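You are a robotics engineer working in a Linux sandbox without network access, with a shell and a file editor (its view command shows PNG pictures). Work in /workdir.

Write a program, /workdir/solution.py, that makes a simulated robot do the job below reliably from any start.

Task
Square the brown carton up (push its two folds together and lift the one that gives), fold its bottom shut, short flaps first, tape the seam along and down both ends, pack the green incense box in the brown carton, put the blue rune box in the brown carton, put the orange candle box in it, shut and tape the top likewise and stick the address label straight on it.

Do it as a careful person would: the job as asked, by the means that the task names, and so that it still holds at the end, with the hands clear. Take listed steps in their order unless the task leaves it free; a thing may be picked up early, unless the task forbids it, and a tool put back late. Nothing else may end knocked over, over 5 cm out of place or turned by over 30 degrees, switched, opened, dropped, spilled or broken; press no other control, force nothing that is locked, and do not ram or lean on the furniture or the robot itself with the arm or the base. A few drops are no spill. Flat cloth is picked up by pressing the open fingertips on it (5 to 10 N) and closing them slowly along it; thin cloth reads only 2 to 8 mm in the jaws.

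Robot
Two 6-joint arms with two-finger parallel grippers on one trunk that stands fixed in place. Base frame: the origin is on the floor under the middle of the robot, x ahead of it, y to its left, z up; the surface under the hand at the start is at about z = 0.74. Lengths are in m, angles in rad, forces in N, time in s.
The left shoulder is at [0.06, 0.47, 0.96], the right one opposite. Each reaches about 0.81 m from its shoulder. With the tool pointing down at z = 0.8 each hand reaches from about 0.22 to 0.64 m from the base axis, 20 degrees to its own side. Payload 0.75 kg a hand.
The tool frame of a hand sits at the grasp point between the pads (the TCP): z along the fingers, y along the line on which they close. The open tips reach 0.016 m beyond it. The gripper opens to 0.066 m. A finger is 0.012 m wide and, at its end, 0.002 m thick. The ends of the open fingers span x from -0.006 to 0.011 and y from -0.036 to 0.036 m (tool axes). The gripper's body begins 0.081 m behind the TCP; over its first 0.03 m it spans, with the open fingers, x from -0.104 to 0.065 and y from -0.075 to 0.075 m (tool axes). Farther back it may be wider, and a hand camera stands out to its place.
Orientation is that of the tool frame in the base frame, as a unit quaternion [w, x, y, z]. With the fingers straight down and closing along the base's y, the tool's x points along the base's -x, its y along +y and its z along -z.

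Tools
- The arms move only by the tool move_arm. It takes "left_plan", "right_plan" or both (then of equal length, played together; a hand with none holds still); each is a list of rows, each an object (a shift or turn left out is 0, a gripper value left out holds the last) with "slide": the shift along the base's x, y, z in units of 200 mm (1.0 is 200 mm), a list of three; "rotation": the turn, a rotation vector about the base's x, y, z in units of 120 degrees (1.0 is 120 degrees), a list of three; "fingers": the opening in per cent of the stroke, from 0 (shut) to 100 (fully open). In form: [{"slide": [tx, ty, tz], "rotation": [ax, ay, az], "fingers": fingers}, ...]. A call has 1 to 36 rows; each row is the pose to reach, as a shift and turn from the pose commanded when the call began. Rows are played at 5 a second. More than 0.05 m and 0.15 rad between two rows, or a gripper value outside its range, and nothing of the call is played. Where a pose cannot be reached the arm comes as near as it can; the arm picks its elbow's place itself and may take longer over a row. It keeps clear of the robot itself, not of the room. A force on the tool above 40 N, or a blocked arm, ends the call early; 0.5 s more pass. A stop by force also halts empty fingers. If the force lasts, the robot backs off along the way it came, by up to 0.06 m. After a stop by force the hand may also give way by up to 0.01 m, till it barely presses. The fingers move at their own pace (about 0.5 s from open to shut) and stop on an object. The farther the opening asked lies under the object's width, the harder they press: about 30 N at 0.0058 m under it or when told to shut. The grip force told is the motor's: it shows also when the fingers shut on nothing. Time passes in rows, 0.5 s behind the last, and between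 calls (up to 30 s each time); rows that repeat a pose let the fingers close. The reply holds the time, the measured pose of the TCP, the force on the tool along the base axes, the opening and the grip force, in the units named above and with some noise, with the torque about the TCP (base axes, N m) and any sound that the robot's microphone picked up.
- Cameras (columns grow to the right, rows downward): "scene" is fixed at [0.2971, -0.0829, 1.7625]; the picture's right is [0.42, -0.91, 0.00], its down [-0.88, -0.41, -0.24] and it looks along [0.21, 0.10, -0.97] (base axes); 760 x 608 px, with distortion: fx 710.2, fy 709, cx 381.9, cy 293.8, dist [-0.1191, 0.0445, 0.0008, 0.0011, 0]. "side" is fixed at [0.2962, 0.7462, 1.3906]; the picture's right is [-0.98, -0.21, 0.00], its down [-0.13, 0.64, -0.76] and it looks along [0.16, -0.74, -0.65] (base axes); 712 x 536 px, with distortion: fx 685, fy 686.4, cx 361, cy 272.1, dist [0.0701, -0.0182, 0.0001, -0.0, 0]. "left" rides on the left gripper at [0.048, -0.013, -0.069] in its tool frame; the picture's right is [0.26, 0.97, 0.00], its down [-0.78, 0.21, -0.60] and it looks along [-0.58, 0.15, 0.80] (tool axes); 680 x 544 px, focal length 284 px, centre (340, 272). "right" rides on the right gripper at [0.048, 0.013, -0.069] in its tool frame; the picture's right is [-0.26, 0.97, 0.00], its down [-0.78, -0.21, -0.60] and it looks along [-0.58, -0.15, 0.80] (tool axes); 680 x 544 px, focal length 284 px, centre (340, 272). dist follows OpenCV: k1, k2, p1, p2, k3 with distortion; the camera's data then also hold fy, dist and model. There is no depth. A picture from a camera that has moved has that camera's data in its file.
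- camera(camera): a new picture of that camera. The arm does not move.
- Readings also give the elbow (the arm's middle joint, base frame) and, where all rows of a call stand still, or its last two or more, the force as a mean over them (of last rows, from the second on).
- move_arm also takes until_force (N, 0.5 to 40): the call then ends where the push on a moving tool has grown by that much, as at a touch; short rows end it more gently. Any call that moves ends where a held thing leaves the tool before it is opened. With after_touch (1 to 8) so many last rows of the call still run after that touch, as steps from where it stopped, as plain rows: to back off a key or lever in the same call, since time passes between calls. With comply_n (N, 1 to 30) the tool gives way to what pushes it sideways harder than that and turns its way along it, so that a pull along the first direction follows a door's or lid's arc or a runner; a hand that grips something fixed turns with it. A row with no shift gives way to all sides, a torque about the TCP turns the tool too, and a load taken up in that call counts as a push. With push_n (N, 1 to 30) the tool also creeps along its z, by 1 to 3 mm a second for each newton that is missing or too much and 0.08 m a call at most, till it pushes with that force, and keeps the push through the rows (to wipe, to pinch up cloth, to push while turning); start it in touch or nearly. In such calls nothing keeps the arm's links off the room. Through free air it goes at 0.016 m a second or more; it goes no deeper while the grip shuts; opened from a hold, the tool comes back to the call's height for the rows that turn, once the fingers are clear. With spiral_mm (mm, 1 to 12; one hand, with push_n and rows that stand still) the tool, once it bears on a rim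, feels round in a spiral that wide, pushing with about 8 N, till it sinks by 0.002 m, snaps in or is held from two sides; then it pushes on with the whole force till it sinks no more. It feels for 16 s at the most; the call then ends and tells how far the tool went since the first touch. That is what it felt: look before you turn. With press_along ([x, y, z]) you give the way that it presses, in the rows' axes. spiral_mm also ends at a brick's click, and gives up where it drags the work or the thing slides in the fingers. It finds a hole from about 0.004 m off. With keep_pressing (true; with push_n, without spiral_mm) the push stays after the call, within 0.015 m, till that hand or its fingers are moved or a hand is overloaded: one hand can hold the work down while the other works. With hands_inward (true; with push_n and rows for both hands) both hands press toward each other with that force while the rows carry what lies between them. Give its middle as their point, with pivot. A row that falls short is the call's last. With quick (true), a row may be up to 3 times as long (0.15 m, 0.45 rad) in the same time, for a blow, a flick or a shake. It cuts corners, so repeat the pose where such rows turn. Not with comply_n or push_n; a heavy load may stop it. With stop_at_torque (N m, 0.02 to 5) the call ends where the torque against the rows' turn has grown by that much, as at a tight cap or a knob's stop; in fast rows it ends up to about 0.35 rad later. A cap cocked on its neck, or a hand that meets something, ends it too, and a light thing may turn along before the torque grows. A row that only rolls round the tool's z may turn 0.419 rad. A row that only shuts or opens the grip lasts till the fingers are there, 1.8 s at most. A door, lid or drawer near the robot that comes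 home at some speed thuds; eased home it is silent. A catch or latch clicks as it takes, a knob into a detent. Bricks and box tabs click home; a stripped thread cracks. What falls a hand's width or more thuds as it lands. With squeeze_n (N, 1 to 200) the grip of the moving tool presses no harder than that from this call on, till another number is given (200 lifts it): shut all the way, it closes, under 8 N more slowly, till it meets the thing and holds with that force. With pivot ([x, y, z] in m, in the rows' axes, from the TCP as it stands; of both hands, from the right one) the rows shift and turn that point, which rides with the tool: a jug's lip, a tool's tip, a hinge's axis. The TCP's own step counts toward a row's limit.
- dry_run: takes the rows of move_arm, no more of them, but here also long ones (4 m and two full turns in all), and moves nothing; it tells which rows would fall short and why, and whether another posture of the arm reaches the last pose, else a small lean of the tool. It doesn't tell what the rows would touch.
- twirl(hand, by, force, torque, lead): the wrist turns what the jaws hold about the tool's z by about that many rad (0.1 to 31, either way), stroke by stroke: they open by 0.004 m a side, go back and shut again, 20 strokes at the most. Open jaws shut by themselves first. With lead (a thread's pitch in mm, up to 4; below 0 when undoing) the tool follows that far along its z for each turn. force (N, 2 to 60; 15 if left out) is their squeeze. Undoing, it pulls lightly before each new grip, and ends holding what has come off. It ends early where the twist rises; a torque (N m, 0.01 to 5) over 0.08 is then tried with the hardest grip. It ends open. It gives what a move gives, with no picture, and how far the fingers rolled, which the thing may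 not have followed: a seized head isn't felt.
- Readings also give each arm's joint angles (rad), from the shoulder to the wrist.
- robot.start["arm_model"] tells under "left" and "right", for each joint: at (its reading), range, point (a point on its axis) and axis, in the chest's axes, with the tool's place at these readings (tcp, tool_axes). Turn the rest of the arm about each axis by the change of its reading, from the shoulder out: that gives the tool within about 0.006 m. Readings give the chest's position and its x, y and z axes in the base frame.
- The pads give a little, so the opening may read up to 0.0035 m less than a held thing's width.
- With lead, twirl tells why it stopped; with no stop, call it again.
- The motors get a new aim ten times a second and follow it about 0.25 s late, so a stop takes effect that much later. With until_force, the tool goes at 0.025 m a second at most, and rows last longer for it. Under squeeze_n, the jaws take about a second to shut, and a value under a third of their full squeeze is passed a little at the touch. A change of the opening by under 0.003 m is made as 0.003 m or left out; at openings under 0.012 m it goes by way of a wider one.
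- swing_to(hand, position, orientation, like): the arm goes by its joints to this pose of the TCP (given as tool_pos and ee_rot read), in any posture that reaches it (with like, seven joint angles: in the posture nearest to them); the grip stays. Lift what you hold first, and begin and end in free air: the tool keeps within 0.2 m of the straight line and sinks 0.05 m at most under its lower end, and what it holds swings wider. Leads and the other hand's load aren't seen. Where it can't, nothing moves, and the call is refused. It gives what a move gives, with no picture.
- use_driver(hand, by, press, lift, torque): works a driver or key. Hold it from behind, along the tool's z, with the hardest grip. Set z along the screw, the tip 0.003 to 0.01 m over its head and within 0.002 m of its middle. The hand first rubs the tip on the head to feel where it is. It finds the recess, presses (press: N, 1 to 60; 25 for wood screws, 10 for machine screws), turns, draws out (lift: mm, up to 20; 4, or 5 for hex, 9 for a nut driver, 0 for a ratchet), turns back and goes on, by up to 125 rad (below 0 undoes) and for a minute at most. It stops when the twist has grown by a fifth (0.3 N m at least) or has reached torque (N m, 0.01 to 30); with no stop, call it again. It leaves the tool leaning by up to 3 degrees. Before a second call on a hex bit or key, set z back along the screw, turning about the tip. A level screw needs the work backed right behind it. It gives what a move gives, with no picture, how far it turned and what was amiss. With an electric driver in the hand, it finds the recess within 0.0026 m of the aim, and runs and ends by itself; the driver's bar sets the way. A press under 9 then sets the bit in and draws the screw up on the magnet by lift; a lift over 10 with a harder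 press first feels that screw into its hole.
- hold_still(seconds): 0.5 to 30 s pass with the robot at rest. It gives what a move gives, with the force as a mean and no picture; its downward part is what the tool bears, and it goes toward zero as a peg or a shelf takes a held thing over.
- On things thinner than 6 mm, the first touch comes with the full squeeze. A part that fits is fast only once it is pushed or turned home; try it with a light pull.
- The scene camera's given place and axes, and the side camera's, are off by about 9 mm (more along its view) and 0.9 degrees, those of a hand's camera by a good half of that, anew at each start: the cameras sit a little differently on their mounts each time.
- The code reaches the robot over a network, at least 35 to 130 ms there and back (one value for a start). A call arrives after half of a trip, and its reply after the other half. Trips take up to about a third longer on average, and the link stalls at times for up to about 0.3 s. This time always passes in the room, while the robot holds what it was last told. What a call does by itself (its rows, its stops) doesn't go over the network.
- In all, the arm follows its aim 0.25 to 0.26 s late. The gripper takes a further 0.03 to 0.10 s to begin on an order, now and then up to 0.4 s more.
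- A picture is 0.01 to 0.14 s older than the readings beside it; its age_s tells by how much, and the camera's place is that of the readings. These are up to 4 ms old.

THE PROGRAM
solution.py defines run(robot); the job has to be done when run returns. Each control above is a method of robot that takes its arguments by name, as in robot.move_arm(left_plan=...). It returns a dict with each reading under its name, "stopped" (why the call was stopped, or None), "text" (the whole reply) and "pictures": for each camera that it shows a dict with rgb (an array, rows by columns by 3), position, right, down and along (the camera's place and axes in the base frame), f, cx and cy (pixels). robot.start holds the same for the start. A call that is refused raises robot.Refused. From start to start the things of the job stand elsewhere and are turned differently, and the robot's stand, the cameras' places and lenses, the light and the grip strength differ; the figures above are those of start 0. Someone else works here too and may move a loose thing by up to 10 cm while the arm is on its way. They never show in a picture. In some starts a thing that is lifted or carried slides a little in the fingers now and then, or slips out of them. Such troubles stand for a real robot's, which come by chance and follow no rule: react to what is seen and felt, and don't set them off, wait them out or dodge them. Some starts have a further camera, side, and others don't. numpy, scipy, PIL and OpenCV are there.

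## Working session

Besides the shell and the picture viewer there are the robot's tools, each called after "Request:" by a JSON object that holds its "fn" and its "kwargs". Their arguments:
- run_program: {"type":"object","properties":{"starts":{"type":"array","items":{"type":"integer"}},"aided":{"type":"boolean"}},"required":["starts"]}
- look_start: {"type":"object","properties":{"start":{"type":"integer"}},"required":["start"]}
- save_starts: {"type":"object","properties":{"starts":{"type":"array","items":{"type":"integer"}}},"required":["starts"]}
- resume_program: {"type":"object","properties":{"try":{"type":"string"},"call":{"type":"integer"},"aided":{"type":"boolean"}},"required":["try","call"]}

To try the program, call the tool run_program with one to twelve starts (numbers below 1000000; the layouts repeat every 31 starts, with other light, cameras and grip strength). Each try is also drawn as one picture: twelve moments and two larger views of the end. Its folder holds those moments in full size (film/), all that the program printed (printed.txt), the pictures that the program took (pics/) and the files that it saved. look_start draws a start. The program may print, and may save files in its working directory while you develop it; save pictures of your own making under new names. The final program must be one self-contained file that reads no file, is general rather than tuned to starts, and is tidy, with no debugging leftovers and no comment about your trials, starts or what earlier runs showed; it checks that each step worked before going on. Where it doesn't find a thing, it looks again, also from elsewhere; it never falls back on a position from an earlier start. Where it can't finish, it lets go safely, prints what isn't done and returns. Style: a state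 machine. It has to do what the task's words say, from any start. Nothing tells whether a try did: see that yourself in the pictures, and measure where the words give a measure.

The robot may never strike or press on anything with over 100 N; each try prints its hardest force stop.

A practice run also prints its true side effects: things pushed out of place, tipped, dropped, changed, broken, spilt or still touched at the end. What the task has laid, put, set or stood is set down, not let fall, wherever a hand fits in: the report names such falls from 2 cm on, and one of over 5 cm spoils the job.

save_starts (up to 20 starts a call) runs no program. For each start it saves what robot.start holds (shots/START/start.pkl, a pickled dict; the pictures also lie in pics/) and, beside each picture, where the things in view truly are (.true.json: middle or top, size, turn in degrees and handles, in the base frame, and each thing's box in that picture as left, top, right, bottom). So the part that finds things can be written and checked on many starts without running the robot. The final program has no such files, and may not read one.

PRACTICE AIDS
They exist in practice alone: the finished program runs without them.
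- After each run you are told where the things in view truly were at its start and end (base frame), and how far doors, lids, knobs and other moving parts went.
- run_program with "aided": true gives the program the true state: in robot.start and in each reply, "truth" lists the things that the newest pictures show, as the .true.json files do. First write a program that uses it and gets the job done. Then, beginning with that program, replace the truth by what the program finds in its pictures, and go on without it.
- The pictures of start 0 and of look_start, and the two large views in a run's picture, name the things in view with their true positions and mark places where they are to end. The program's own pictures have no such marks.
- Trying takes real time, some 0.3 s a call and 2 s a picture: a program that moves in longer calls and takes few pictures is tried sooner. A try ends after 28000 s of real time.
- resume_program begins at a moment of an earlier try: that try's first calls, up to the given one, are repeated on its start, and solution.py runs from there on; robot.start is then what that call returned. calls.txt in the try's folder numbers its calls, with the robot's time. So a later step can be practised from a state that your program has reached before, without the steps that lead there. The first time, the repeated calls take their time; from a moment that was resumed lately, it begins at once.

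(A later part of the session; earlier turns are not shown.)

```bash
cd /workdir; cat p/c_sight.py
```

```text
# ------------------------------------------------------------------ sight

# Colours as hue (degrees) with its tolerance and a range of strength, in log ratios against neutral grey.
COLOURS = {"card": (54, 26, 0.2, 0.75), "tape": (58, 22, 0.62, 2.0), "orange": (57, 18, 0.85, 3.0),
           "red": (8, 22, 0.55, 3.0), "blue": (-112, 35, 0.35, 3.0), "green": (140, 25, 0.62, 3.0)}
SHADES = {"white": (1.26, 9), "grey": (0.65, 1.45), "dark": (-1, 0.76)}        # lightness against the table's


def soft(value, width):
    """0 well below zero, 1 well above."""
    return np.clip(0.5 + value / width, 0, 1)


class Camera:
    """A camera, and what is learnt about how it truly sits on its mount."""

    def __init__(self, name, arm=None):
        self.name, self.arm = name, arm
        scale = 0.55 if arm else 1.0
        self.error = Guess(np.zeros(6), vec(0.006, 0.006, 0.01, 0.011, 0.011, 0.011) * scale)
        self.mount = None


class View:
    """One picture, with the arms' readings at its time."""

    def __init__(self, camera, picture, arms):
        self.camera, self.readings = camera, {arm: (arm.read, arm.width) for arm in arms}
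        u, _, v = np.linalg.svd(np.column_stack([picture["right"], picture["down"], picture["along"]]))
        self.mount = Pose(picture["position"], u @ v)
        if camera.arm:
            camera.mount = self.mount = camera.arm.told.fk(camera.arm.read).inv() @ self.mount
        self.focal, self.centre = vec(picture["f"], picture.get("fy", picture["f"])), vec(picture["cx"], picture["cy"])
        self.dist = picture.get("dist", np.zeros(5))
        self.rgb = cv2.GaussianBlur(np.asarray(picture["rgb"], np.float32), (0, 0), 0.6)
        self.size = vec(self.rgb.shape[1], self.rgb.shape[0])
        self.light = self.rgb.max(axis=2) / 255
        tint = -np.diff(np.log(cv2.GaussianBlur(self.rgb, (0, 0), 0.7) + 4), axis=2)
        greyish = (np.abs(tint - (0.05, 0.13)) < (0.11, 0.22)).all(axis=2) & (self.light > 0.3) & (self.light < 0.95)
        plenty = greyish.sum() > 3000
        tint -= np.median(tint[greyish], axis=0) if plenty else np.float32((0.06, 0.12))
        self.light /= np.percentile(self.light[greyish], 40) if plenty else 0.5
        self.strength, self.hue = cv2.cartToPolar(tint[..., 0].copy(), tint[..., 1].copy(), angleInDegrees=True)
        self.masks = {}

    def guesses(self):
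        arm = self.camera.arm
        return [self.camera.error] + ([arm.offsets, arm.mounting] if arm else [])

    @property
    def pose(self):
        arm, pose = self.camera.arm, self.mount @ self.camera.error.pose
        return arm.fk(self.readings[arm][0] + arm.offsets.value) @ pose if arm else pose

    def mask(self, colour):
        """How well each pixel has that colour, from 0 to 1."""
        if colour not in self.masks:
            if colour in COLOURS:
                hue, tolerance, low, high = COLOURS[colour]
                fits = (soft(tolerance - np.abs(wrap(self.hue - hue, 360)), 12) * soft(self.strength - low, 0.12)
                        * soft(high - self.strength, 0.2) * soft(self.light - 0.34, 0.16))
            else:
                low, high = SHADES[colour]
                fits = (soft(self.light - low, 0.14) * soft(high - self.light, 0.14)
                        * soft((0.4 if colour == "dark" else 0.17) - self.strength, 0.1))
            self.masks[colour] = fits.astype(np.float32)
        return self.masks[colour]

    def project(self, points, pose=None):
        """Pixels of points; what is behind the camera or far to its side lands far outside the picture."""
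        pose = pose or self.pose
        local = (points - pose.p) @ pose.R
        xy = local[..., :2] / np.maximum(local[..., 2:], 1e-4)
        x, y, (k1, k2, p1, p2, k3) = xy[..., 0], xy[..., 1], self.dist
        r = np.minimum(x * x + y * y, 1.3 * ((self.size / 2 / self.focal) ** 2).sum())
        gain = 1 + r * (k1 + r * (k2 + r * k3))
        bent = np.stack([x * gain + 2 * p1 * x * y + p2 * (r + 2 * x * x),
                         y * gain + 2 * p2 * x * y + p1 * (r + 2 * y * y)], -1)
        return np.clip(bent * self.focal + self.centre, -1e4, 1e4)

    def shows(self, points, pose=None):
        """Which points are in the picture and not hidden by the arms."""
        pose = pose or self.pose
        pixels = self.project(points, pose)
        free = ((pixels > 4) & (pixels < self.size - 5)).all(-1)
        rays, reach = unit(points - pose.p), np.linalg.norm(points - pose.p, axis=-1)
        for arm, (read, width) in self.readings.items():
            middles, radii = arm.cover((read + arm.offsets.value)[None], width)
            own = arm is self.camera.arm
            middles = middles[0] - (self.pose @ self.camera.error.pose.inv() if own else pose).p
            room = (middles ** 2).sum(1) - (radii + (0.002 if own else 0.006)) ** 2
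            along = rays[free] @ middles[room > 2e-4].T
            free[free] = ((along < np.sqrt(room[room > 2e-4])) | (along > reach[free][:, None])).all(1)
        return free

    @staticmethod
    def sample(image, pixels):
        return cv2.remap(image, pixels.astype(np.float32), None, cv2.INTER_LINEAR, borderMode=cv2.BORDER_REPLICATE)


class Outline:
    """Points on the edges of a thing that should show in a view, and where the picture has them."""

    def __init__(self, view, thing, others=(), parts=None, step=0.008):
        self.view, self.thing = view, thing
        solids, pose = thing.solids(), view.pose
        parts = [i for i, solid in enumerate(solids) if solid.colour] if parts is None else parts
        edges = [solids[i].edges(step) for i in parts]
        self.part = np.repeat(parts, [len(points) for points, _ in edges])
        self.local = np.vstack([points for points, _ in edges])
        along = np.vstack([directions @ solids[i].pose.R.T for i, (_, directions) in zip(parts, edges)])
        points = self.points(solids)
        solids = solids + list(others)

        def cast(targets):
            hits = [solid.hit(pose.p, unit(targets - pose.p)) for solid in solids]
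            first, index = np.argmin([depth for depth, _ in hits], axis=0), np.arange(len(targets))
            return (np.array([depth for depth, _ in hits])[first, index], np.array([n for _, n in hits])[first, index],
                    first)

        reach = np.linalg.norm(points - pose.p, axis=1)
        seen = view.shows(points, pose) & (cast(points)[0] > reach - 0.0015)
        self.keep(seen)
        points, along, reach = points[seen], along[seen], reach[seen]
        aside = unit(np.cross(points - pose.p, along)) * (reach * 1.2 / view.focal[0])[:, None]
        (depth_a, normal_a, solid_a), (depth_b, normal_b, solid_b) = cast(points + aside), cast(points - aside)
        colours, own = np.array([str(solid.colour) for solid in solids]), len(solids) - len(others)
        mine_a, mine_b = [np.isfinite(depth) & (first < own) & (colours[first] == colours[self.part])
                          for depth, first in ((depth_a, solid_a), (depth_b, solid_b))]
        step_in_depth = np.abs(np.minimum(depth_a, 9) - np.minimum(depth_b, 9)) > 0.012
        real = (mine_a != mine_b) | (mine_a & (step_in_depth | (np.abs((normal_a * normal_b).sum(1)) < 0.9)))
        self.keep(real)
        self.pixels, self.rim = view.project(points[real], pose), (mine_a != mine_b)[real]
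        tangent = unit(view.project(points[real] + along[real] * 0.001, pose) - self.pixels)
        self.normal = tangent[:, ::-1] * (1, -1)
        outward = view.project((points + aside * np.where(mine_a, -1, 1)[:, None])[real], pose) - self.pixels
        self.normal *= np.sign((self.normal * outward).sum(1))[:, None]
        self.colour, self.zoom = colours[self.part], np.maximum(1, view.focal[0] / 950 / reach[real])
        self.offset = self.clarity = np.zeros(len(self.pixels))

    def keep(self, which):
        self.part, self.local = self.part[which], self.local[which]

    def points(self, solids):
        R, p = np.array([solid.pose.R for solid in solids]), np.array([solid.pose.p for solid in solids])
        return (R[self.part] @ self.local[..., None])[..., 0] + p[self.part]

    def match(self, reach):
        """Look across each edge for a step that has the thing's colour on its inner side.

        The reach either way is in pixels or, where the edge is near the camera, in millimetres.
        """
        if not len(self.pixels):
            return self
        reach = reach * self.zoom[:, None]
        steps = np.arange(-math.ceil(reach.max()) - 3, math.ceil(reach.max()) + 4)
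        line = self.pixels[:, None] + self.normal[:, None] * steps[:, None]
        side = (self.normal[:, ::-1] * (1, -1))[:, None]
        profile = sum(View.sample(self.view.rgb, line + side * shift) for shift in (-1.5, 0, 1.5)) / 3
        change = profile[:, 2:] - profile[:, :-2]
        grey = change.mean(axis=2, keepdims=True)
        edge = np.sqrt(grey[..., 0] ** 2 + 2.5 * ((change - grey) ** 2).sum(axis=2))
        member = np.zeros(line.shape[:2])
        for colour in set(self.colour):
            member[self.colour == colour] = View.sample(self.view.mask(colour), line[self.colour == colour])
        inner, outer, here = member[:, :-6], member[:, 6:], edge[:, 2:-2]
        gate = np.where(self.rim[:, None], (0.1 + 0.9 * inner) * (1 - 0.7 * outer), 0.1 + 0.5 * np.maximum(inner, outer))
        peak = (here >= edge[:, 1:-3]) & (here >= edge[:, 3:-1])
        merit = peak * gate * here / (here + 10) * np.exp(-0.5 * (steps[3:-3] / reach) ** 2) * (abs(steps[3:-3]) < reach + 1)
        best, index = merit.argmax(1), np.arange(len(merit))
        before, top, after = (edge[index, best + k] for k in (1, 2, 3))
        self.offset = steps[3:-3][best] + np.clip(0.5 * (after - before) / (2 * top - before - after + 1e-6), -0.5, 0.5)
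        self.offset, self.clarity = self.offset / self.zoom, soft(merit[index, best] - 0.14, 0.14)
        return self

    def misses(self, points):
        return ((self.view.project(points) - self.pixels) * self.normal).sum(1) / self.zoom - self.offset


def solids_of(things, but=None):
    return [solid for thing in things if thing is not but for solid in thing.solids()]


def fit(sought, views, things, reaches, calibrate=False):
    """Adjust the sought things till their edges lie on those in the pictures, looking ever less far for these.

    The other things may hide parts of them. To calibrate is to adjust the arms and cameras along with them.
    """
    guesses = dict.fromkeys(guess for owner in sought + (views if calibrate else []) for guess in owner.guesses())
    sightings = list(itertools.product(views, sought))
    free = [(guess, i) for guess in guesses for i in np.flatnonzero(guess.spread)]
    spread = np.array([guess.spread[i] for guess, i in free])
    for reach in reaches:
        others = {thing: solids_of(things, thing) for thing in sought}
        outlines = [Outline(view, thing, others[thing]).match(reach) for view, thing in sightings]
        outlines = [outline for outline in outlines if len(outline.pixels) > 5]
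        sightings = [(outline.view, outline.thing) for outline in outlines]
        if not outlines:
            return
        trust = np.concatenate([o.clarity * (o.rim | (reach <= 6)) / (1 + len(o.pixels) / 60) for o in outlines])

        points = [outline.points(outline.thing.solids()) for outline in outlines]
        errors, columns = [outline.misses(p) for outline, p in zip(outlines, points)], []
        for guess, i in free:
            guess.value[i] += guess.spread[i] * 1e-3
            moved = {thing: thing.solids() for thing in {o.thing for o in outlines} if guess in thing.guesses()}
            columns.append(np.concatenate([o.misses(o.points(moved[o.thing])) if o.thing in moved else
                                           o.misses(p) if guess in o.view.guesses() else error
                                           for o, p, error in zip(outlines, points, errors)]))
            guess.value[i] -= guess.spread[i] * 1e-3
        error, move = np.concatenate(errors), np.zeros(len(free))
        J = (np.array(columns) - error).T * 1e3
        stray = np.array([guess.value[i] - guess.expected[i] for guess, i in free]) / spread
        for scale in np.geomspace(reach, max(0.7, reach / 5), 6):
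            weight = trust / (1 + ((error + J @ move) / scale) ** 2) ** 2 / max(1.0, reach / 3) ** 2
            move = -np.linalg.solve(J.T @ (J * weight[:, None]) + np.eye(len(free)), J.T @ (weight * error) + stray)
        for (guess, i), change in zip(free, move * spread):
            guess.value[i] += change


def agreement(thing, views, things, parts=None):
    """The share of a thing's rim, as it should show in these views, that the pictures bear out."""
    outlines = [Outline(view, thing, solids_of(things, thing), parts).match(3) for view in views]
    borne_out = sum((outline.clarity * outline.rim * (np.abs(outline.offset) < 3)).sum() for outline in outlines)
    return borne_out / max(sum(outline.rim.sum() for outline in outlines), 20)


def showing(thing, views, things, parts=None):
    """A score for comparing guesses: it grows with each edge point that is found and falls with each that is not."""
    outlines = [Outline(view, thing, solids_of(things, thing), parts).match(5) for view in views]
    return sum(((o.clarity * np.exp(-(o.offset / 6) ** 2) - 0.35) * (0.6 + 0.4 * o.rim)).sum() for o in outlines)


def from_above(view, middle, half, z, cell):
    """The points of a level square, rows along x and columns along y, and their pixels."""
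    ticks = np.arange(-round(half / cell), round(half / cell) + 1) * cell
    points = np.stack(np.broadcast_arrays(middle[0] + ticks[:, None], middle[1] + ticks, z), -1)
    return points, view.project(points)


def table_edge(view, cell=0.005):
    """How far ahead of the robot the grey of the table begins."""
    points, pixels = from_above(view, (0.3, 0), 0.6, TABLE, cell)
    grey, shown = View.sample(view.mask("grey"), pixels), view.shows(points)
    rise = ((grey[4:] - grey[:-4]) * shown[4:] * shown[:-4]).sum(1)
    ahead = points[2:-2, 0, 0]
    return ahead[np.argmax(np.convolve(rise, np.ones(3), "same") * (ahead > 0.17) * (ahead < 0.43))]


def candidates(thing, view, around, reach, yaws, others, edge, count=3, cell=0.004):
    """Ground poses within reach of a point at which the thing's colours best cover those of the picture.

    What other solids cover, or lies off the table's edge, counts neither way.
    """
    solids = [solid.placed(thing.rest) for solid in thing.shape() if solid.colour]
    corners = [solid.corners() for solid in solids]
    pivot = np.vstack(corners).mean(0) * (1, 1, 0)
    level, eye = np.vstack(corners)[:, 2].mean(), view.pose.p
    size = max(np.linalg.norm((points - pivot)[:, :2], axis=1).max() for points in corners) * 1.4 + 0.03
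    points, pixels = from_above(view, around, reach + size, level, cell)
    free = np.ones(view.light.shape, np.uint8)
    for solid in others:
        cv2.fillConvexPoly(free, cv2.convexHull(np.int32(view.project(solid.corners()))), 0)
    on_table = points[..., 0] + (points[..., 0] - eye[0]) * (level - TABLE) / (eye[2] - level) > edge
    shown = view.shows(points) * on_table * View.sample(free, pixels)
    side, colours = 2 * round(size / cell) + 1, [solid.colour for solid in solids]
    maps = {colour: (shown * (2 * View.sample(view.mask(colour), pixels) - 1)).astype(np.float32) for colour in colours}
    scores = []
    for yaw in yaws:
        stamp = np.zeros((side, side), np.uint8)
        for k in np.argsort([points[:, 2].max() for points in corners]):
            placed = (corners[k] - pivot) @ Rz(yaw).T + (around[0], around[1], 0)
            cast = eye + (placed - eye) * ((level - eye[2]) / (placed[:, 2:] - eye[2]))
            hull = cv2.convexHull(np.int32(((cast[:, :2] - around[:2]) / cell + side // 2)[:, ::-1] * 8))
            cv2.fillConvexPoly(stamp, hull, list(maps).index(colours[k]) + 1, shift=3)
        ring = (cv2.dilate(stamp, np.ones((7, 7), np.uint8)) > 0) & (stamp == 0)
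        score = 0
        for k, image in enumerate(maps.values()):
            inside = stamp == k + 1
            kernel = (inside - 0.5 * ring * inside.sum() / ring.sum()) / np.count_nonzero(stamp)
            score = score + cv2.matchTemplate(image, kernel.astype(np.float32), cv2.TM_CCORR) / 1.5
        scores.append(score)
    scores, found = np.array(scores), []
    offsets = (np.arange(scores.shape[1]) - scores.shape[1] // 2) * cell
    for _ in range(count):
        k, i, j = np.unravel_index(scores.argmax(), scores.shape)
        ground = flat_pose(around[0] + offsets[i], around[1] + offsets[j], yaws[k]) @ Pose(-pivot)
        found.append((float(scores[k, i, j]), ground))
        alike = np.abs(wrap(np.asarray(yaws) - yaws[k], thing.symmetry)) < 0.4
        scores[alike, max(0, i - 8):i + 9, max(0, j - 8):j + 9] = -9
    return found
```

```bash
cd /workdir; cat p/d_motion.py p/e_plan.py
```

```text
# ------------------------------------------------------------------ motion

class Arm(Limb):
    """One soft arm: where it is, where it is meant to be, and the command that takes it there."""

    def __init__(self, hand, side):
        super().__init__(side)
        self.hand, self.told = hand, Limb(side)                                         # as the robot believes it to be
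        self.offsets = Guess(np.zeros(6), np.radians([0.8, 0.5, 0.5, 2.5, 1.6, 2.2]))   # true angles less readings
        self.camera = Camera(hand, self)
        self.read = self.goal = self.asked = self.sent = None
        self.rub = np.zeros(6)          # the side on which each joint's friction bears
        self.trim = np.zeros(6)         # what feedback has added to the command
        self.force = np.zeros(3)        # with which it is pushing
        self.width = 0.0
        self.thing = self.grasp = self.held = self.load = None
        self.origin = None              # the pose in which it took what it holds
        self.carry(None)

    def carry(self, thing, grasp=Pose()):
        """Note what the hand holds, if anything, and that thing's pose in the tool frame."""
        self.thing, self.grasp = thing, grasp
        self.held = thing and thing.balls(grasp)
        self.load = (thing.weight * Z, grasp @ thing.balance) if thing else (np.zeros(3), TIP)

    def take(self, reply):
        q = np.delete(np.array(reply[self.hand + "_joint angles"], float), 2)
        tool, J = self.told.jacobian(q)
        self.read = q + np.linalg.pinv(J[:3], 0.05) @ (np.array(reply[self.hand + "_tool_pos"]) - tool.p)
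        self.width = reply[self.hand + "_gripper_width"]

    def restart(self, reply):
        """The robot has put its command where the arm stands."""
        self.sent = Pose(reply[self.hand + "_tool_pos"], from_quat(reply[self.hand + "_ee_rot"]))
        self.goal, self.asked, self.rub, self.trim, self.force = self.q, self.read, np.zeros(6), np.zeros(6), np.zeros(3)

    @property
    def q(self):
        return self.read + self.offsets.value

    @property
    def pose(self):
        return self.fk(self.q)

    @property
    def aim(self):
        return self.fk(self.goal)

    def balls(self, postures=None, opening=None):
        postures = self.q[None] if postures is None else postures
        return self.cover(postures, self.width if opening is None else opening, self.held)

    def command(self, q, step=None):
        """The posture to ask for so that the arm goes to posture q, bearing its load and pushing as the step says."""
        self.rub = np.clip(self.rub + (q - self.goal) / 0.002, -1, 1)
        self.goal, self.force = q, step.force if step else np.zeros(3)
        sag, friction = self.sag_and_friction(q)
        lead = sag + friction * self.rub + self.trim
        tool, J = self.jacobian(q)
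        for force, point in (self.load, (self.force, step.at if step else TIP)):
            lead = lead + J.T @ np.r_[force, np.cross(tool.R @ point, force)] / STIFFNESS
        return np.clip(q - self.offsets.value + lead, LIMITS[:, 0] + 0.003, LIMITS[:, 1] - 0.003)


class Step:
    """A pose on a tool path, with the force to push with at a point of the tool."""

    def __init__(self, pose, force=(0, 0, 0), at=TIP):
        self.pose, self.force, self.at = pose, np.array(force, float), at

    def moved(self, shift):
        return Step(self.pose.moved(shift))

    def backed(self, distance):
        return Step(self.pose.backed(distance))

    def toward(self, other, t):
        return Step(self.pose.toward(other.pose, t), self.force + (other.force - self.force) * t, other.at)

    def rows_to(self, other, pace):
        shift, turn = self.pose.gap(other.pose)
        return math.ceil(max(1, shift / pace, turn / min(0.14, pace * 12), norm(other.force - self.force) / 2.6) - 0.05)


def touch(frame, point, axes, at=TIP, force=(0, 0, 0)):
    """The step that puts a point of the tool on a point of a frame; axes and force are given in that frame too."""
    return Step(frame @ Pose(point - axes @ at, axes), frame.R @ force, at)


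def filled(steps, parts):
    """The steps after the first, each reached in its number of parts."""
    return [start.toward(end, (i + 1) / n) if i + 1 < n else end
            for start, end, n in zip(steps, steps[1:], parts) for i in range(n)]


def rows_between(arm, start, end):
    """Into how many rows a move between two postures has to be cut."""
    n = max(1, math.ceil(np.abs(end - start).max() / 0.14))
    while True:
        tool = arm.fk(np.linspace(start, end, n + 1))
        shift = np.linalg.norm(np.diff(tool.p, axis=0), axis=1).max()
        turn = np.arccos(np.clip(((tool.R[1:] * tool.R[:-1]).sum(axis=(1, 2)) - 1) / 2, -1, 1)).max()
        worst = max(shift / 0.044, turn / 0.135)
        if worst <= 1:
            return n
        n = max(n + 1, math.ceil(n * worst))


class Body:
    """Both arms and the cameras, in true (calibrated) coordinates."""

    def __init__(self, robot):
        self.robot = robot
        self.arms = self.left, self.right = Arm("left", 1), Arm("right", -1)
        self.scene = Camera("scene")
        self.heard = ""
        for arm in self.arms:
            arm.take(robot.start)
            arm.restart(robot.start)
            View(arm.camera, robot.start["pictures"][arm.hand], self.arms)

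    def other(self, arm):
        return self.left if arm is self.right else self.right

    def call(self, name, **arguments):
        try:
            reply = getattr(self.robot, name)(**arguments)
        except self.robot.Refused as refusal:
            raise Trouble(f"{name} was refused: {refusal}") from None
        if "left_tool_pos" in reply:
            for arm in self.arms:
                arm.take(reply)
        self.heard += str(reply.get("heard") or "")
        return reply

    def listen(self):
        """What has been heard since this was last asked."""
        heard, self.heard = self.heard, ""
        return heard

    def picture(self, camera):
        return View(camera, self.call("camera", camera=camera.name)["pictures"][camera.name], self.arms)

    def check(self, reply, arms):
        fault = reply["stopped"] or next((key for key in reply if "out of reach" in key), None)
        if fault:
            for arm in arms:
                arm.restart(reply)
            raise Trouble(fault)

    def swing(self, arm, q, halvings=2):
        """Go to a posture by the joints, in shorter swings if need be; this also fixes what the command is."""
        start, asked = arm.goal, arm.command(q)
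        pose = arm.told.fk(asked)
        try:
            reply = self.call("swing_to", hand=arm.hand, position=pose.p.tolist(), orientation=to_quat(pose.R),
                              like=np.insert(asked, 2, 0).tolist())
        except Trouble:
            arm.goal = start
            if not halvings:
                raise
            for posture in ((start + q) / 2, q):
                self.swing(arm, posture, halvings - 1)
        else:
            arm.asked, arm.sent = asked, pose
            self.check(reply, [arm])

    def play(self, plans, opening=None, **options):
        """Play lists of (posture, step), one for each arm, together."""
        rows = {arm: [] for arm in plans}
        for i in range(max(len(plan) for plan in plans.values())):
            asked = {arm: arm.command(*plan[min(i, len(plan) - 1)]) for arm, plan in plans.items()}
            parts = max(rows_between(arm, arm.asked, asked[arm]) for arm in plans)
            for arm in plans:
                rows[arm] += [arm.told.fk(q) for q in np.linspace(arm.asked, asked[arm], parts + 1)[1:]]
                arm.asked = asked[arm]
        fingers = {} if opening is None else {"fingers": float(np.clip(opening / STROKE * 100, 0, 100))}
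        for first in range(0, len(rows[next(iter(plans))]), 36):
            arguments = dict(options)
            for arm in plans:
                base, part = arm.sent, rows[arm][first:first + 36]
                arguments[arm.hand + "_plan"] = [{"slide": ((pose.p - base.p) / 0.2).tolist(), **fingers,
                                                  "rotation": (lg(pose.R @ base.R.T) / rad(120)).tolist()} for pose in part]
                arm.sent = part[-1]
            self.check(self.call("move_arm", **arguments), plans)

    def follow(self, paths, pace=0.025, opening=None):
        """Go straight from step to step at so many metres a row; the arms' lists are equally long and run together."""
        paths = {arm: [Step(arm.aim, arm.force)] + steps for arm, steps in paths.items()}
        parts = np.max([[a.rows_to(b, pace) for a, b in zip(steps, steps[1:])] for steps in paths.values()], axis=0)
        plans = {}
        for arm, steps in paths.items():
            steps = filled(steps, parts)
            postures = arm.ik([step.pose for step in steps], np.sign(arm.goal[4]))
            if ease(np.vstack([arm.goal, postures])) < -0.12:
                raise Trouble(f"the {arm.hand} arm cannot follow its path")
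            plans[arm] = list(zip(postures, steps))
        self.play(plans, opening)

    def pass_through(self, arm, postures, opening=None):
        """Go through postures by the joints. A straight wrist is crossed by swings, as tool paths stick there."""
        fine = [q for a, b in zip([arm.goal] + postures, postures)
                for q in a + (b - a) * ramp(0, 1, 0.13 / max(np.abs(b - a).max(), 1e-6))[:, None]]
        run, crossing = [], abs(arm.goal[4]) < STRAIGHT_WRIST * 0.9
        for q in fine:
            bent = abs(q[4]) > STRAIGHT_WRIST * 0.9
            if bent and not crossing:
                run.append((q, None))
                continue
            if run:
                self.play({arm: run}, opening)
            run, crossing = [], not bent
            if bent or (np.abs(q - arm.goal).max() > 0.45 and abs(q[4]) > 0.06):
                self.swing(arm, q)
        if run or opening is not None:
            self.play({arm: run or [(arm.goal, None)]}, opening)

    def settle(self, *arms, within=0.0012):
        """In free air, take out what is left between aim and reading."""
        for _ in range(3):
            off = [arm for arm in arms
                   if norm(arm.pose @ TIP - arm.aim @ TIP) > within or arm.pose.gap(arm.aim)[1] > 0.012]
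            if not off:
                break
            for arm in off:
                error = arm.goal - arm.q
                matters = np.abs(error) > vec(1, 1, 1.5, 2.5, 2.5, 5) * 1e-3
                turning = matters & (np.sign(error) != np.sign(arm.rub))
                arm.rub = np.where(matters, np.sign(error), arm.rub)
                arm.trim = np.clip(arm.trim + np.where(turning, 0.3, 0.9) * error * matters, -0.06, 0.06)
            self.play({arm: [(arm.goal, None)] for arm in off})

    def feel(self, steps, height, point):
        """Lower hands under their steps till a point of each bears on a level top; tells how far off that reads."""
        for depth, pace in ((0.008, 0.012), (-0.007, 0.003)):
            self.follow({arm: [step.moved(Z * (height + depth - (step.pose @ point)[2]))] for arm, step in steps.items()}, pace)
            if depth > 0:
                self.settle(*steps)
        return {arm: (arm.pose @ point)[2] - height for arm in steps}

    def grip(self, arms, opening):
        self.play({arm: [(arm.goal, None)] * 2 for arm in arms}, opening)


# ------------------------------------------------------------------ planning

ROOMY = 0.04            # clearances count up to this


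def clearance(balls, solids, touchable=(), other=None):
    """For each posture, how far the balls stay from the solids and from other balls. Fingertips may meet the touchable."""
    middles, radii = balls
    room = np.full(middles.shape[:2], ROOMY)
    for solid, first in [(solid, 0) for solid in solids] + [(solid, FINGERTIPS) for solid in touchable]:
        extent = np.abs(solid.pose.R) @ solid.half + ROOMY
        near = (np.abs(middles - solid.pose.p) < extent + radii[:, None]).all(-1)
        near[:, :first] = False
        if near.any():
            room[near] = np.minimum(room[near], solid.distance(middles[near]) - radii[np.nonzero(near)[1]])
    room = room.min(1)
    if other is not None:
        theirs = np.broadcast_to(other[0], (len(middles),) + other[0].shape[1:])
        squares = ((middles ** 2).sum(-1)[..., None] + (theirs ** 2).sum(-1)[:, None]
                   - 2 * middles @ np.swapaxes(theirs, 1, 2))
        room = np.minimum(room, (np.sqrt(np.maximum(squares, 0)) - radii[:, None] - other[1]).min(axis=(1, 2)))
    return room


def swept(balls):
    """The balls of many postures as those of one."""
    return balls[0].reshape(1, -1, 3), np.tile(balls[1], len(balls[0]))


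class Way:
    """A way of doing a tool path: what made it and with which option, its steps and postures, and how well it goes."""

    def __init__(self, make, option, price, steps, postures):
        self.make, self.option, self.price, self.steps, self.postures = make, option, price, steps, postures
        self.ease, self.room, self.merit = ease(postures), ROOMY, 0.0

    def anew(self):
        """Its steps for where the things are now known to be."""
        return self.make(*self.option)


def best_way(arm, make, options, room, cost=None, least=0.002, enough=0.015, bends=(1, -1)):
    """Among the tool paths make(*option), the best that the arm can follow with room(postures) to spare; else None.

    Of two that both go with ease, the one of less cost(*option) wins.
    """
    best = None
    for price, option in sorted(((cost(*option) if cost else 0, option) for option in options), key=lambda pair: pair[0]):
        if best and best.merit > 0.19 - price:
            break
        steps = make(*option)
        if any(norm(step.pose @ (-Z * HAND_LENGTH) - arm.shoulder) > UPPER_ARM + FOREARM for step in steps):
            continue
        poses = [step.pose for step in steps[:1] + filled(steps, [3] * len(steps))]
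        for bend in bends:
            way = Way(make, option, price, steps, arm.ik(poses, bend))
            way.merit = min(way.ease, 0.2) - price - 0.004 * np.abs(way.postures[0] - arm.goal).sum()
            if way.ease > 0 and (best is None or way.merit > best.merit):
                way.room = room(way.postures).min()
                way.merit -= 25 * max(0, enough - way.room)
                if way.room > least and (best is None or way.merit > best.merit):
                    best = way
    return best


def merit(plan, *arguments):
    """How well the way or ways that this plan gives go, up to 1; -1 if there are none."""
    try:
        ways = plan(*arguments)
    except Trouble:
        return -1.0
    ways = [ways] if isinstance(ways, Way) else ways.values()
    return min(min(way.ease / 0.15, way.room / 0.015, 1.0) for way in ways) * (1 - max(way.price for way in ways))


def best_of(options, value, cost):
    """The option whose value, which is 1 at most, less its cost is greatest; and that value."""
    best = (-np.inf, None, -1.0)
    for option in sorted(options, key=lambda option: cost(*option)):
        if best[0] > 1 - cost(*option):
            break
        worth = value(*option)
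        best = max(best, (worth - cost(*option), option, worth), key=lambda entry: entry[0])
    return best[1:]


def route(arm, goal, solids, other, opening, detours):
    """Postures, ending at the goal, between which the joints can turn evenly without meeting anything.

    The detours, each a list of postures, are tried first.
    """
    start, random = arm.goal, np.random.default_rng(0)
    opening = max(arm.width, opening or 0)

    def room(postures):
        return clearance(arm.balls(postures, opening), solids, (), other)

    ends = np.array([start, goal])
    tight = room(ends)
    tight = np.minimum(tight * 0.7, tight - 0.002)

    def free(a, b):
        postures = np.linspace(a, b, 2 + int((np.abs(b - a) * (14, 14, 11, 5, 6, 3)).sum() * 2))
        need = (tight + 0.03 * np.abs(postures[:, None] - ends).sum(-1)).min(1)
        return (room(postures) > np.minimum(need, 0.02)).all()

    for vias in detours:
        if all(free(a, b) for a, b in zip([start] + vias, vias + [goal])):
            return vias + [goal]
    reached = [[start], [goal]]
    for attempt in range(400):
        for end, near, far in ((0, *reached), (1, *reached[::-1])):
            wild = min(1.0, 0.15 + attempt / 120)
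            via = (ends[end] + (ends[1 - end] - ends[end]) * random.uniform(0, 0.5) * random.integers(0, 2, 6)
                   - vec(0, 0.6, 0, 0, 0, 0) * random.uniform(0.1, 1) + random.normal(0, wild, 6) * (0.3, 0.2, 0.4, 1, 0.7, 1))
            via = np.clip(via, RANGE[:, 0], RANGE[:, 1])
            if not free(ends[end], via):
                continue
            near.append(via)
            for partner in [far[0]] + sorted(far[1:], key=lambda q: np.abs(q - via).sum())[:2]:
                if free(via, partner):
                    return ([via, partner] if end == 0 else [partner, via]) + [goal]
    raise NoWay(f"no free way for the {arm.hand} arm")
```

```bash
cd /workdir; cat p/f_cell.py
```

```text
# ------------------------------------------------------------------ the workplace

REST = vec(1.1, -0.45, 2.2, 0, 1.1, 0)
STUDIES = ((-10, 30, 0), (-20, 0, 0), (-50, 0, 0), (-50, 10, 90), (-50, 30, 0), (-50, 10, -90), (-80, 35, 0), (-90, 0, 0))
SURE = 0.6              # from this agreement on a thing counts as seen


def around(*axes):
    """All combinations of these values; the first of each axis is the one liked best."""
    return list(itertools.product(*axes))


def strays(best, weights):
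    """A cost for options that grows with their distance from the best one."""
    return lambda *option: float(np.abs(np.subtract(option, best)) @ weights)


class Cell(Body):
    """The robot among its things: it finds them, keeps track of them and moves between them."""

    def __init__(self, robot):
        super().__init__(robot)
        self.carton, self.gun, self.feeder, self.leaflet = Carton(), make_gun(), make_feeder(), make_leaflet()
        self.boxes, self.label = [Box(name) for name in BOXES], make_label()
        self.trays = [make_tray("order board", 0.19, 0.26), make_tray("tape gun board", 0.27, 0.34)]
        self.things = []                # those that stand at a known place
        self.edge = 0.2                 # of the table, towards the robot

    # -------------------------------------------------------------- getting about

    @property
    def table(self):
        return Solid((self.edge + 0.5, 0, TABLE - 0.05), (1, 3, 0.1))

    def surroundings(self, *but):
        """What must not be touched, but for the table."""
        room = [Solid((-0.12, 0, 0.73), (0.6, 1.6, 0.2)), Solid((self.edge + 0.7, 0, 1.2), (0.2, 3, 1))]
        return room + solids_of([thing for thing in self.things if thing not in but])

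    def obstacles(self, *but):
        return [self.table] + self.surroundings(*but)

    def travel(self, arm, posture, opening=None, detours=([],)):
        postures = route(arm, posture, self.obstacles(), self.other(arm).balls(), opening, detours)
        self.pass_through(arm, postures, opening)

    def rest(self, *arms):
        for arm in arms or self.arms:
            if not arm.thing and np.abs(arm.goal - REST).max() > 0.01:
                self.travel(arm, REST)

    def room(self, arm, opening=0.0, touching=(), moving=(), other=None):
        """The clearance of postures, where fingertips may meet the table and some things, and others move along."""
        solids, touchable = self.surroundings(*touching, *moving), [self.table] + solids_of(touching)
        return lambda postures: clearance(arm.balls(postures, opening), solids, touchable, other)

    def plan(self, arm, make, options, cost=None, least=0.002, enough=0.015, bends=(1, -1), **around_it):
        way = best_way(arm, make, options, self.room(arm, **around_it), cost, least, enough, bends)
        if way is None:
            raise NoWay(f"the {arm.hand} arm has no way to do this")
        return way

    def plan_both(self, make, options, cost=None, **around_it):
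        """Ways for the two arms that run together; make takes the arm first."""
        found, other = {}, None
        for arm in self.arms:
            found[arm] = self.plan(arm, partial(make, arm), options, cost, other=other, **around_it)
            other = arm.balls(found[arm].postures, around_it.get("opening", 0.0))
        return found

    def approach(self, ways, opening):
        """Take arms to the starts of their ways."""
        for arm, way in ways.items():
            self.travel(arm, way.postures[0], opening)
        self.settle(*ways)

    def come_to(self, thing, ways, opening):
        """Approach a thing, make sure that it is still there and give each arm's steps for where exactly it is."""
        self.approach(ways, opening)
        self.confirm(thing, *(() if thing is self.carton else ways))
        return {arm: way.anew() for arm, way in ways.items()}

    def withdraw(self, arm):
        """Draw the fingers back from whatever they are at, as far as the arm can follow."""
        here, solids = Step(arm.aim), self.obstacles()
        for back, up in ((0.05, 0.04), (0.06, 0), (0.03, 0.02), (0, 0.05)):
            end = here.backed(back).moved(Z * up)
            postures = arm.ik([step.pose for step in filled([here, end], [6])], np.sign(arm.goal[4]))
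            room = clearance(arm.balls(postures), solids, (), self.other(arm).balls())
            if ease(np.vstack([arm.goal, postures])) > -0.1 and room[-1] >= min(room[0], 0.01):
                return self.follow({arm: [end]}, 0.01)

    # -------------------------------------------------------------- looking

    def glance(self, arm, target, distance, heading, lean, roll=0):
        """A picture from a hand's camera with the target just over the fingers, taken from about these angles."""
        ahead = arm.camera.mount @ (Rx(rad(20)) @ Z * distance)

        def pose(turn, tilt, farther):
            axes = aim((heading + turn) * arm.side, lean + tilt, roll * arm.side)
            return [Step(Pose(target - axes @ ahead, axes)).backed(farther)]

        solids, other = self.obstacles(), self.other(arm).balls()
        way = best_way(arm, pose, around((0, -15, 15, -30, 30), (0, 10, -10, 20, 35), (0, 0.05)),
                       lambda postures: clearance(arm.balls(postures, STROKE), solids, (), other),
                       strays((0, 0, 0), (0.004, 0.006, 2)), least=0.02, enough=0.03)
        if way is None or arm.thing:
            return []
        self.travel(arm, way.postures[0], STROKE)
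        return [self.picture(arm.camera)]

    def visit(self, arm, point, distance=0.26):
        """A picture of a place from the side of the arm's shoulder."""
        towards = point - arm.shoulder
        return self.glance(arm, point, distance, deg(math.atan2(towards[1], towards[0])) * arm.side, 10)

    def arm_for(self, thing):
        return self.left if thing.centre[1] > 0 else self.right

    def track(self, thing, views, spread=ROUGHLY, reaches=(12, 6, 3, 2)):
        """Correct a thing's pose from where it is thought to be; tells how well the pictures then agree."""
        thing.put(thing.ground, spread)
        fit([thing], views, self.things, reaches)
        return agreement(thing, views, self.things)

    def search(self, thing, views, near, reach, yaws=None, refine=None):
        """Look for a thing by its colours within reach of a point; tells how well the best find agrees."""
        yaws = ramp(0, thing.symmetry, rad(8)) if yaws is None else yaws
        finds = []
        others = [other for other in self.things if not (other is self.carton and thing in self.boxes)]
        for score, ground in candidates(thing, views[0], near, reach, yaws, solids_of(others, thing), self.edge):
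            thing.put(ground)
            share = (refine or self.track)(thing, views)
            finds.append((share + score, share * (score > 0.1), thing.ground, [g.value.copy() for g in thing.guesses()[1:]]))
        _, share, ground, values = max(finds, key=lambda find: find[0])
        thing.put(ground)
        for guess, value in zip(thing.guesses()[1:], values):
            guess.value = value
        return share

    def find(self, thing, view, near=(0.5, 0), reach=0.7, yaws=None):
        """Find a thing in the scene camera's view, else from the hands, and count it among the known ones."""
        found = self.search(thing, [view], near, reach, yaws) > SURE
        for x, y in around((0.5, 0.35, 0.65), (0.4, -0.45, 0.05, -0.65)):
            if not found and max(abs(x - near[0]), abs(y - near[1])) < reach + 0.2:
                views = self.visit(self.left if y > 0 else self.right, vec(x, y, TABLE), 0.36)
                found = bool(views) and self.search(thing, views, (x, y), 0.2, yaws) > SURE
        if not found:
            raise Trouble(f"the {thing.name} is not to be seen")
        if thing not in self.things:
            self.things.append(thing)

    def seat(self, thing):
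        """Let a thing that has got to a new place rest on the table, unless a board may be under it."""
        foot = vec(*thing.centre[:2], TABLE)
        if thing is not self.feeder and all(tray in self.things and tray.solids()[0].distance(foot) > 0.001
                                            for tray in self.trays):
            thing.put(flat_pose(*thing.ground.p[:2], thing.ground.yaw, TABLE - TRAY))

    def spot(self, thing):
        """Make sure where a thing is, from the scene camera and from a hand; gives the views."""
        view = self.picture(self.scene)
        if thing not in self.things or self.track(thing, [view], CLOSELY, (4, 2)) < SURE:
            self.rest()
            view = self.picture(self.scene)
            self.find(thing, view)
            self.seat(thing)
        views = self.visit(self.arm_for(thing), thing.centre) or [view]
        if self.track(thing, views, CLOSELY, (8, 4, 2)) < SURE:
            raise Trouble(f"the {thing.name} is not where it was")
        return views

    def confirm(self, thing, *arms):
        """A last look before touching a thing: follow it by millimetres, but give up if it has been moved.

        It is taken from these arms' hands, else from the scene camera and both hands.
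        """
        before, cameras = thing.ground, [arm.camera for arm in arms or self.arms] + ([] if arms else [self.scene])
        share = self.track(thing, [self.picture(camera) for camera in cameras], CLOSELY, (8, 4, 2))
        if share < SURE * 0.7 or norm(thing.centre - before @ thing.ground.inv() @ thing.centre) > 0.012:
            thing.put(before)
            raise Trouble(f"the {thing.name} is not where it was")

    def orient_flat_carton(self, view):
        """Lying flat it has the same outline either way round; the slots between its flaps tell which it is."""
        carton, depths = self.carton, []
        grounds = [carton.ground, carton.ground @ flat_pose(-WIDTH, 0, math.pi)]
        across = np.array([[(LENGTH / 2 - WIDTH + x, y, TABLE + 0.011) for y in np.r_[-0.115:-0.06:8j, 0.06:0.115:8j]]
                           for x in np.r_[-0.012:0.012:25j]])
        for ground in grounds:
            light = View.sample(view.light, view.project(ground @ across)).mean(1)
            depths.append(light.min() / np.median(light))
        carton.put(grounds[int(np.argmin(depths))])

    def survey(self):
        """Find everything, and learn from many views of it how the arms and cameras are off."""
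        self.things = []
        view = self.picture(self.scene)
        self.edge = table_edge(view)
        if self.search(self.leaflet, [view], (self.edge + 0.47, 0), 0.15, np.radians(np.r_[-36:37:6])) > SURE / 2:
            self.things.append(self.leaflet)
        for thing in self.boxes + [self.feeder, self.gun]:
            self.find(thing, view)
        for tray, thing in zip(self.trays, (self.feeder, self.gun)):
            if self.search(tray, [view], thing.centre, 0.13) > SURE / 2:
                self.things.append(tray)
        self.find(self.carton, view, (0.45, 0), 0.25)
        self.orient_flat_carton(view)

        marks, tours = [self.carton, self.feeder] + self.boxes, []
        for arm in self.arms:
            tour = [v for angles in STUDIES for v in self.glance(arm, self.carton.centre + Y * arm.side * 0.05, 0.29, *angles)]
            tour += [v for thing in marks[1:] + [self.gun] if self.arm_for(thing) is arm for v in self.visit(arm, thing.centre)]
            tours.append(tour)
            self.rest(arm)
        later = self.picture(self.scene)
        for thing in marks + [self.gun]:
            if agreement(thing, [later], self.things) < agreement(thing, [view], self.things) - 0.25:
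                raise Trouble(f"the {thing.name} has been moved")
        self.calibrate([view], tours, marks)

    def calibrate(self, views, tours, marks):
        for tour in tours:
            for count, reaches in ((1, (45, 30, 18, 10, 6)), (2, (15, 8)), (4, (15, 8, 5)), (len(tour), (12, 6))):
                fit(marks, views + tour[:count], self.things, reaches, calibrate=True)
            views = views + tour
        fit([thing for thing in self.things if thing not in marks], views, self.things, (30, 15, 6))
        fit(self.things, views, self.things, (8, 4, 2.5, 2), calibrate=True)
        self.edge = table_edge(views[0])
        if min(np.median([agreement(self.carton, [view], self.things) for view in tour]) for tour in tours) < SURE:
            for guess in {guess for view in views for guess in view.guesses()}:
                guess.value[:] = 0
            raise Trouble("the hands' pictures do not fit together")

    # -------------------------------------------------------------- the carton

    def scan(self, views, index, values, parts):
        """Set one of the carton's angles to the value at which the edges of these parts show best."""
        form = self.carton.form

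        def score(value):
            form.value[index] = value
            return showing(self.carton, views, self.things, parts) - 2 * abs(value - form.expected[index]) / form.spread[index]

        form.value[index] = max(values, key=score)

    def read_carton(self, carton, views):
        """Fit the carton's pose and those of its angles that are in doubt."""
        form = carton.form
        form.value = form.expected.copy()
        self.track(carton, views, ROUGHLY, (24, 14, 8))
        for index in np.flatnonzero(form.spread > 5):
            values = np.arange(-96, 131, 4.0) if index else np.arange(2, 111, 4.0)
            values = values[np.abs(values - form.expected[index]) <= 3 * form.spread[index]]
            self.scan(views, index, values, [3 + index] if index else None)
        return self.track(carton, views, ROUGHLY, (8, 5, 3, 2))

    def look_round(self):
        """Pictures of the carton from above and from both sides."""
        views = [view for arm in self.arms for view in self.glance(arm, self.carton.middle.p + Z * 0.03, 0.38, -75, 38)]
        return [self.picture(self.scene)] + views

    def locate(self, views, **angles):
        """Find the carton in pictures, of its angles these being in doubt; tells how well the pictures then agree."""
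        carton = self.carton
        carton.expect(**angles)
        expected, ground = carton.guise, carton.ground
        share = self.read_carton(carton, views)
        if share < 0.72:
            kept = carton.ground, carton.form.value.copy()
            carton.form.value = carton.form.expected.copy()
            carton.put(ground)
            yaws = ground.yaw + np.radians(np.r_[-80:81:8])
            found = self.search(carton, views, carton.centre, 0.16, yaws, self.read_carton)
            if found < share:
                carton.put(kept[0])
                carton.form.value = kept[1]
            share = max(share, found)
        if share < SURE:
            carton.guise, carton.form.value = expected, carton.form.expected.copy()
        carton.expect()
        return share

    def watch(self, **angles):
        """Look at the carton after working on it."""
        views = self.look_round()
        if self.locate(views, **angles) < SURE:
            raise Trouble("the carton is not as expected")
        return views

    def reread(self, guises):
        """Look at the carton when it may be in any of these guises, or near to one."""
        carton, views, finds = self.carton, self.look_round(), []
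        for guise in guises:
            carton.guise = guise
            finds.append((self.locate(views, **carton.doubts()), carton.guise))
        share, carton.guise = max(finds, key=lambda find: find[0])
        if share < SURE:
            raise Trouble("the carton is not to be made out")
        if carton.skew < 10:
            self.orient_flat_carton(views[0])
```

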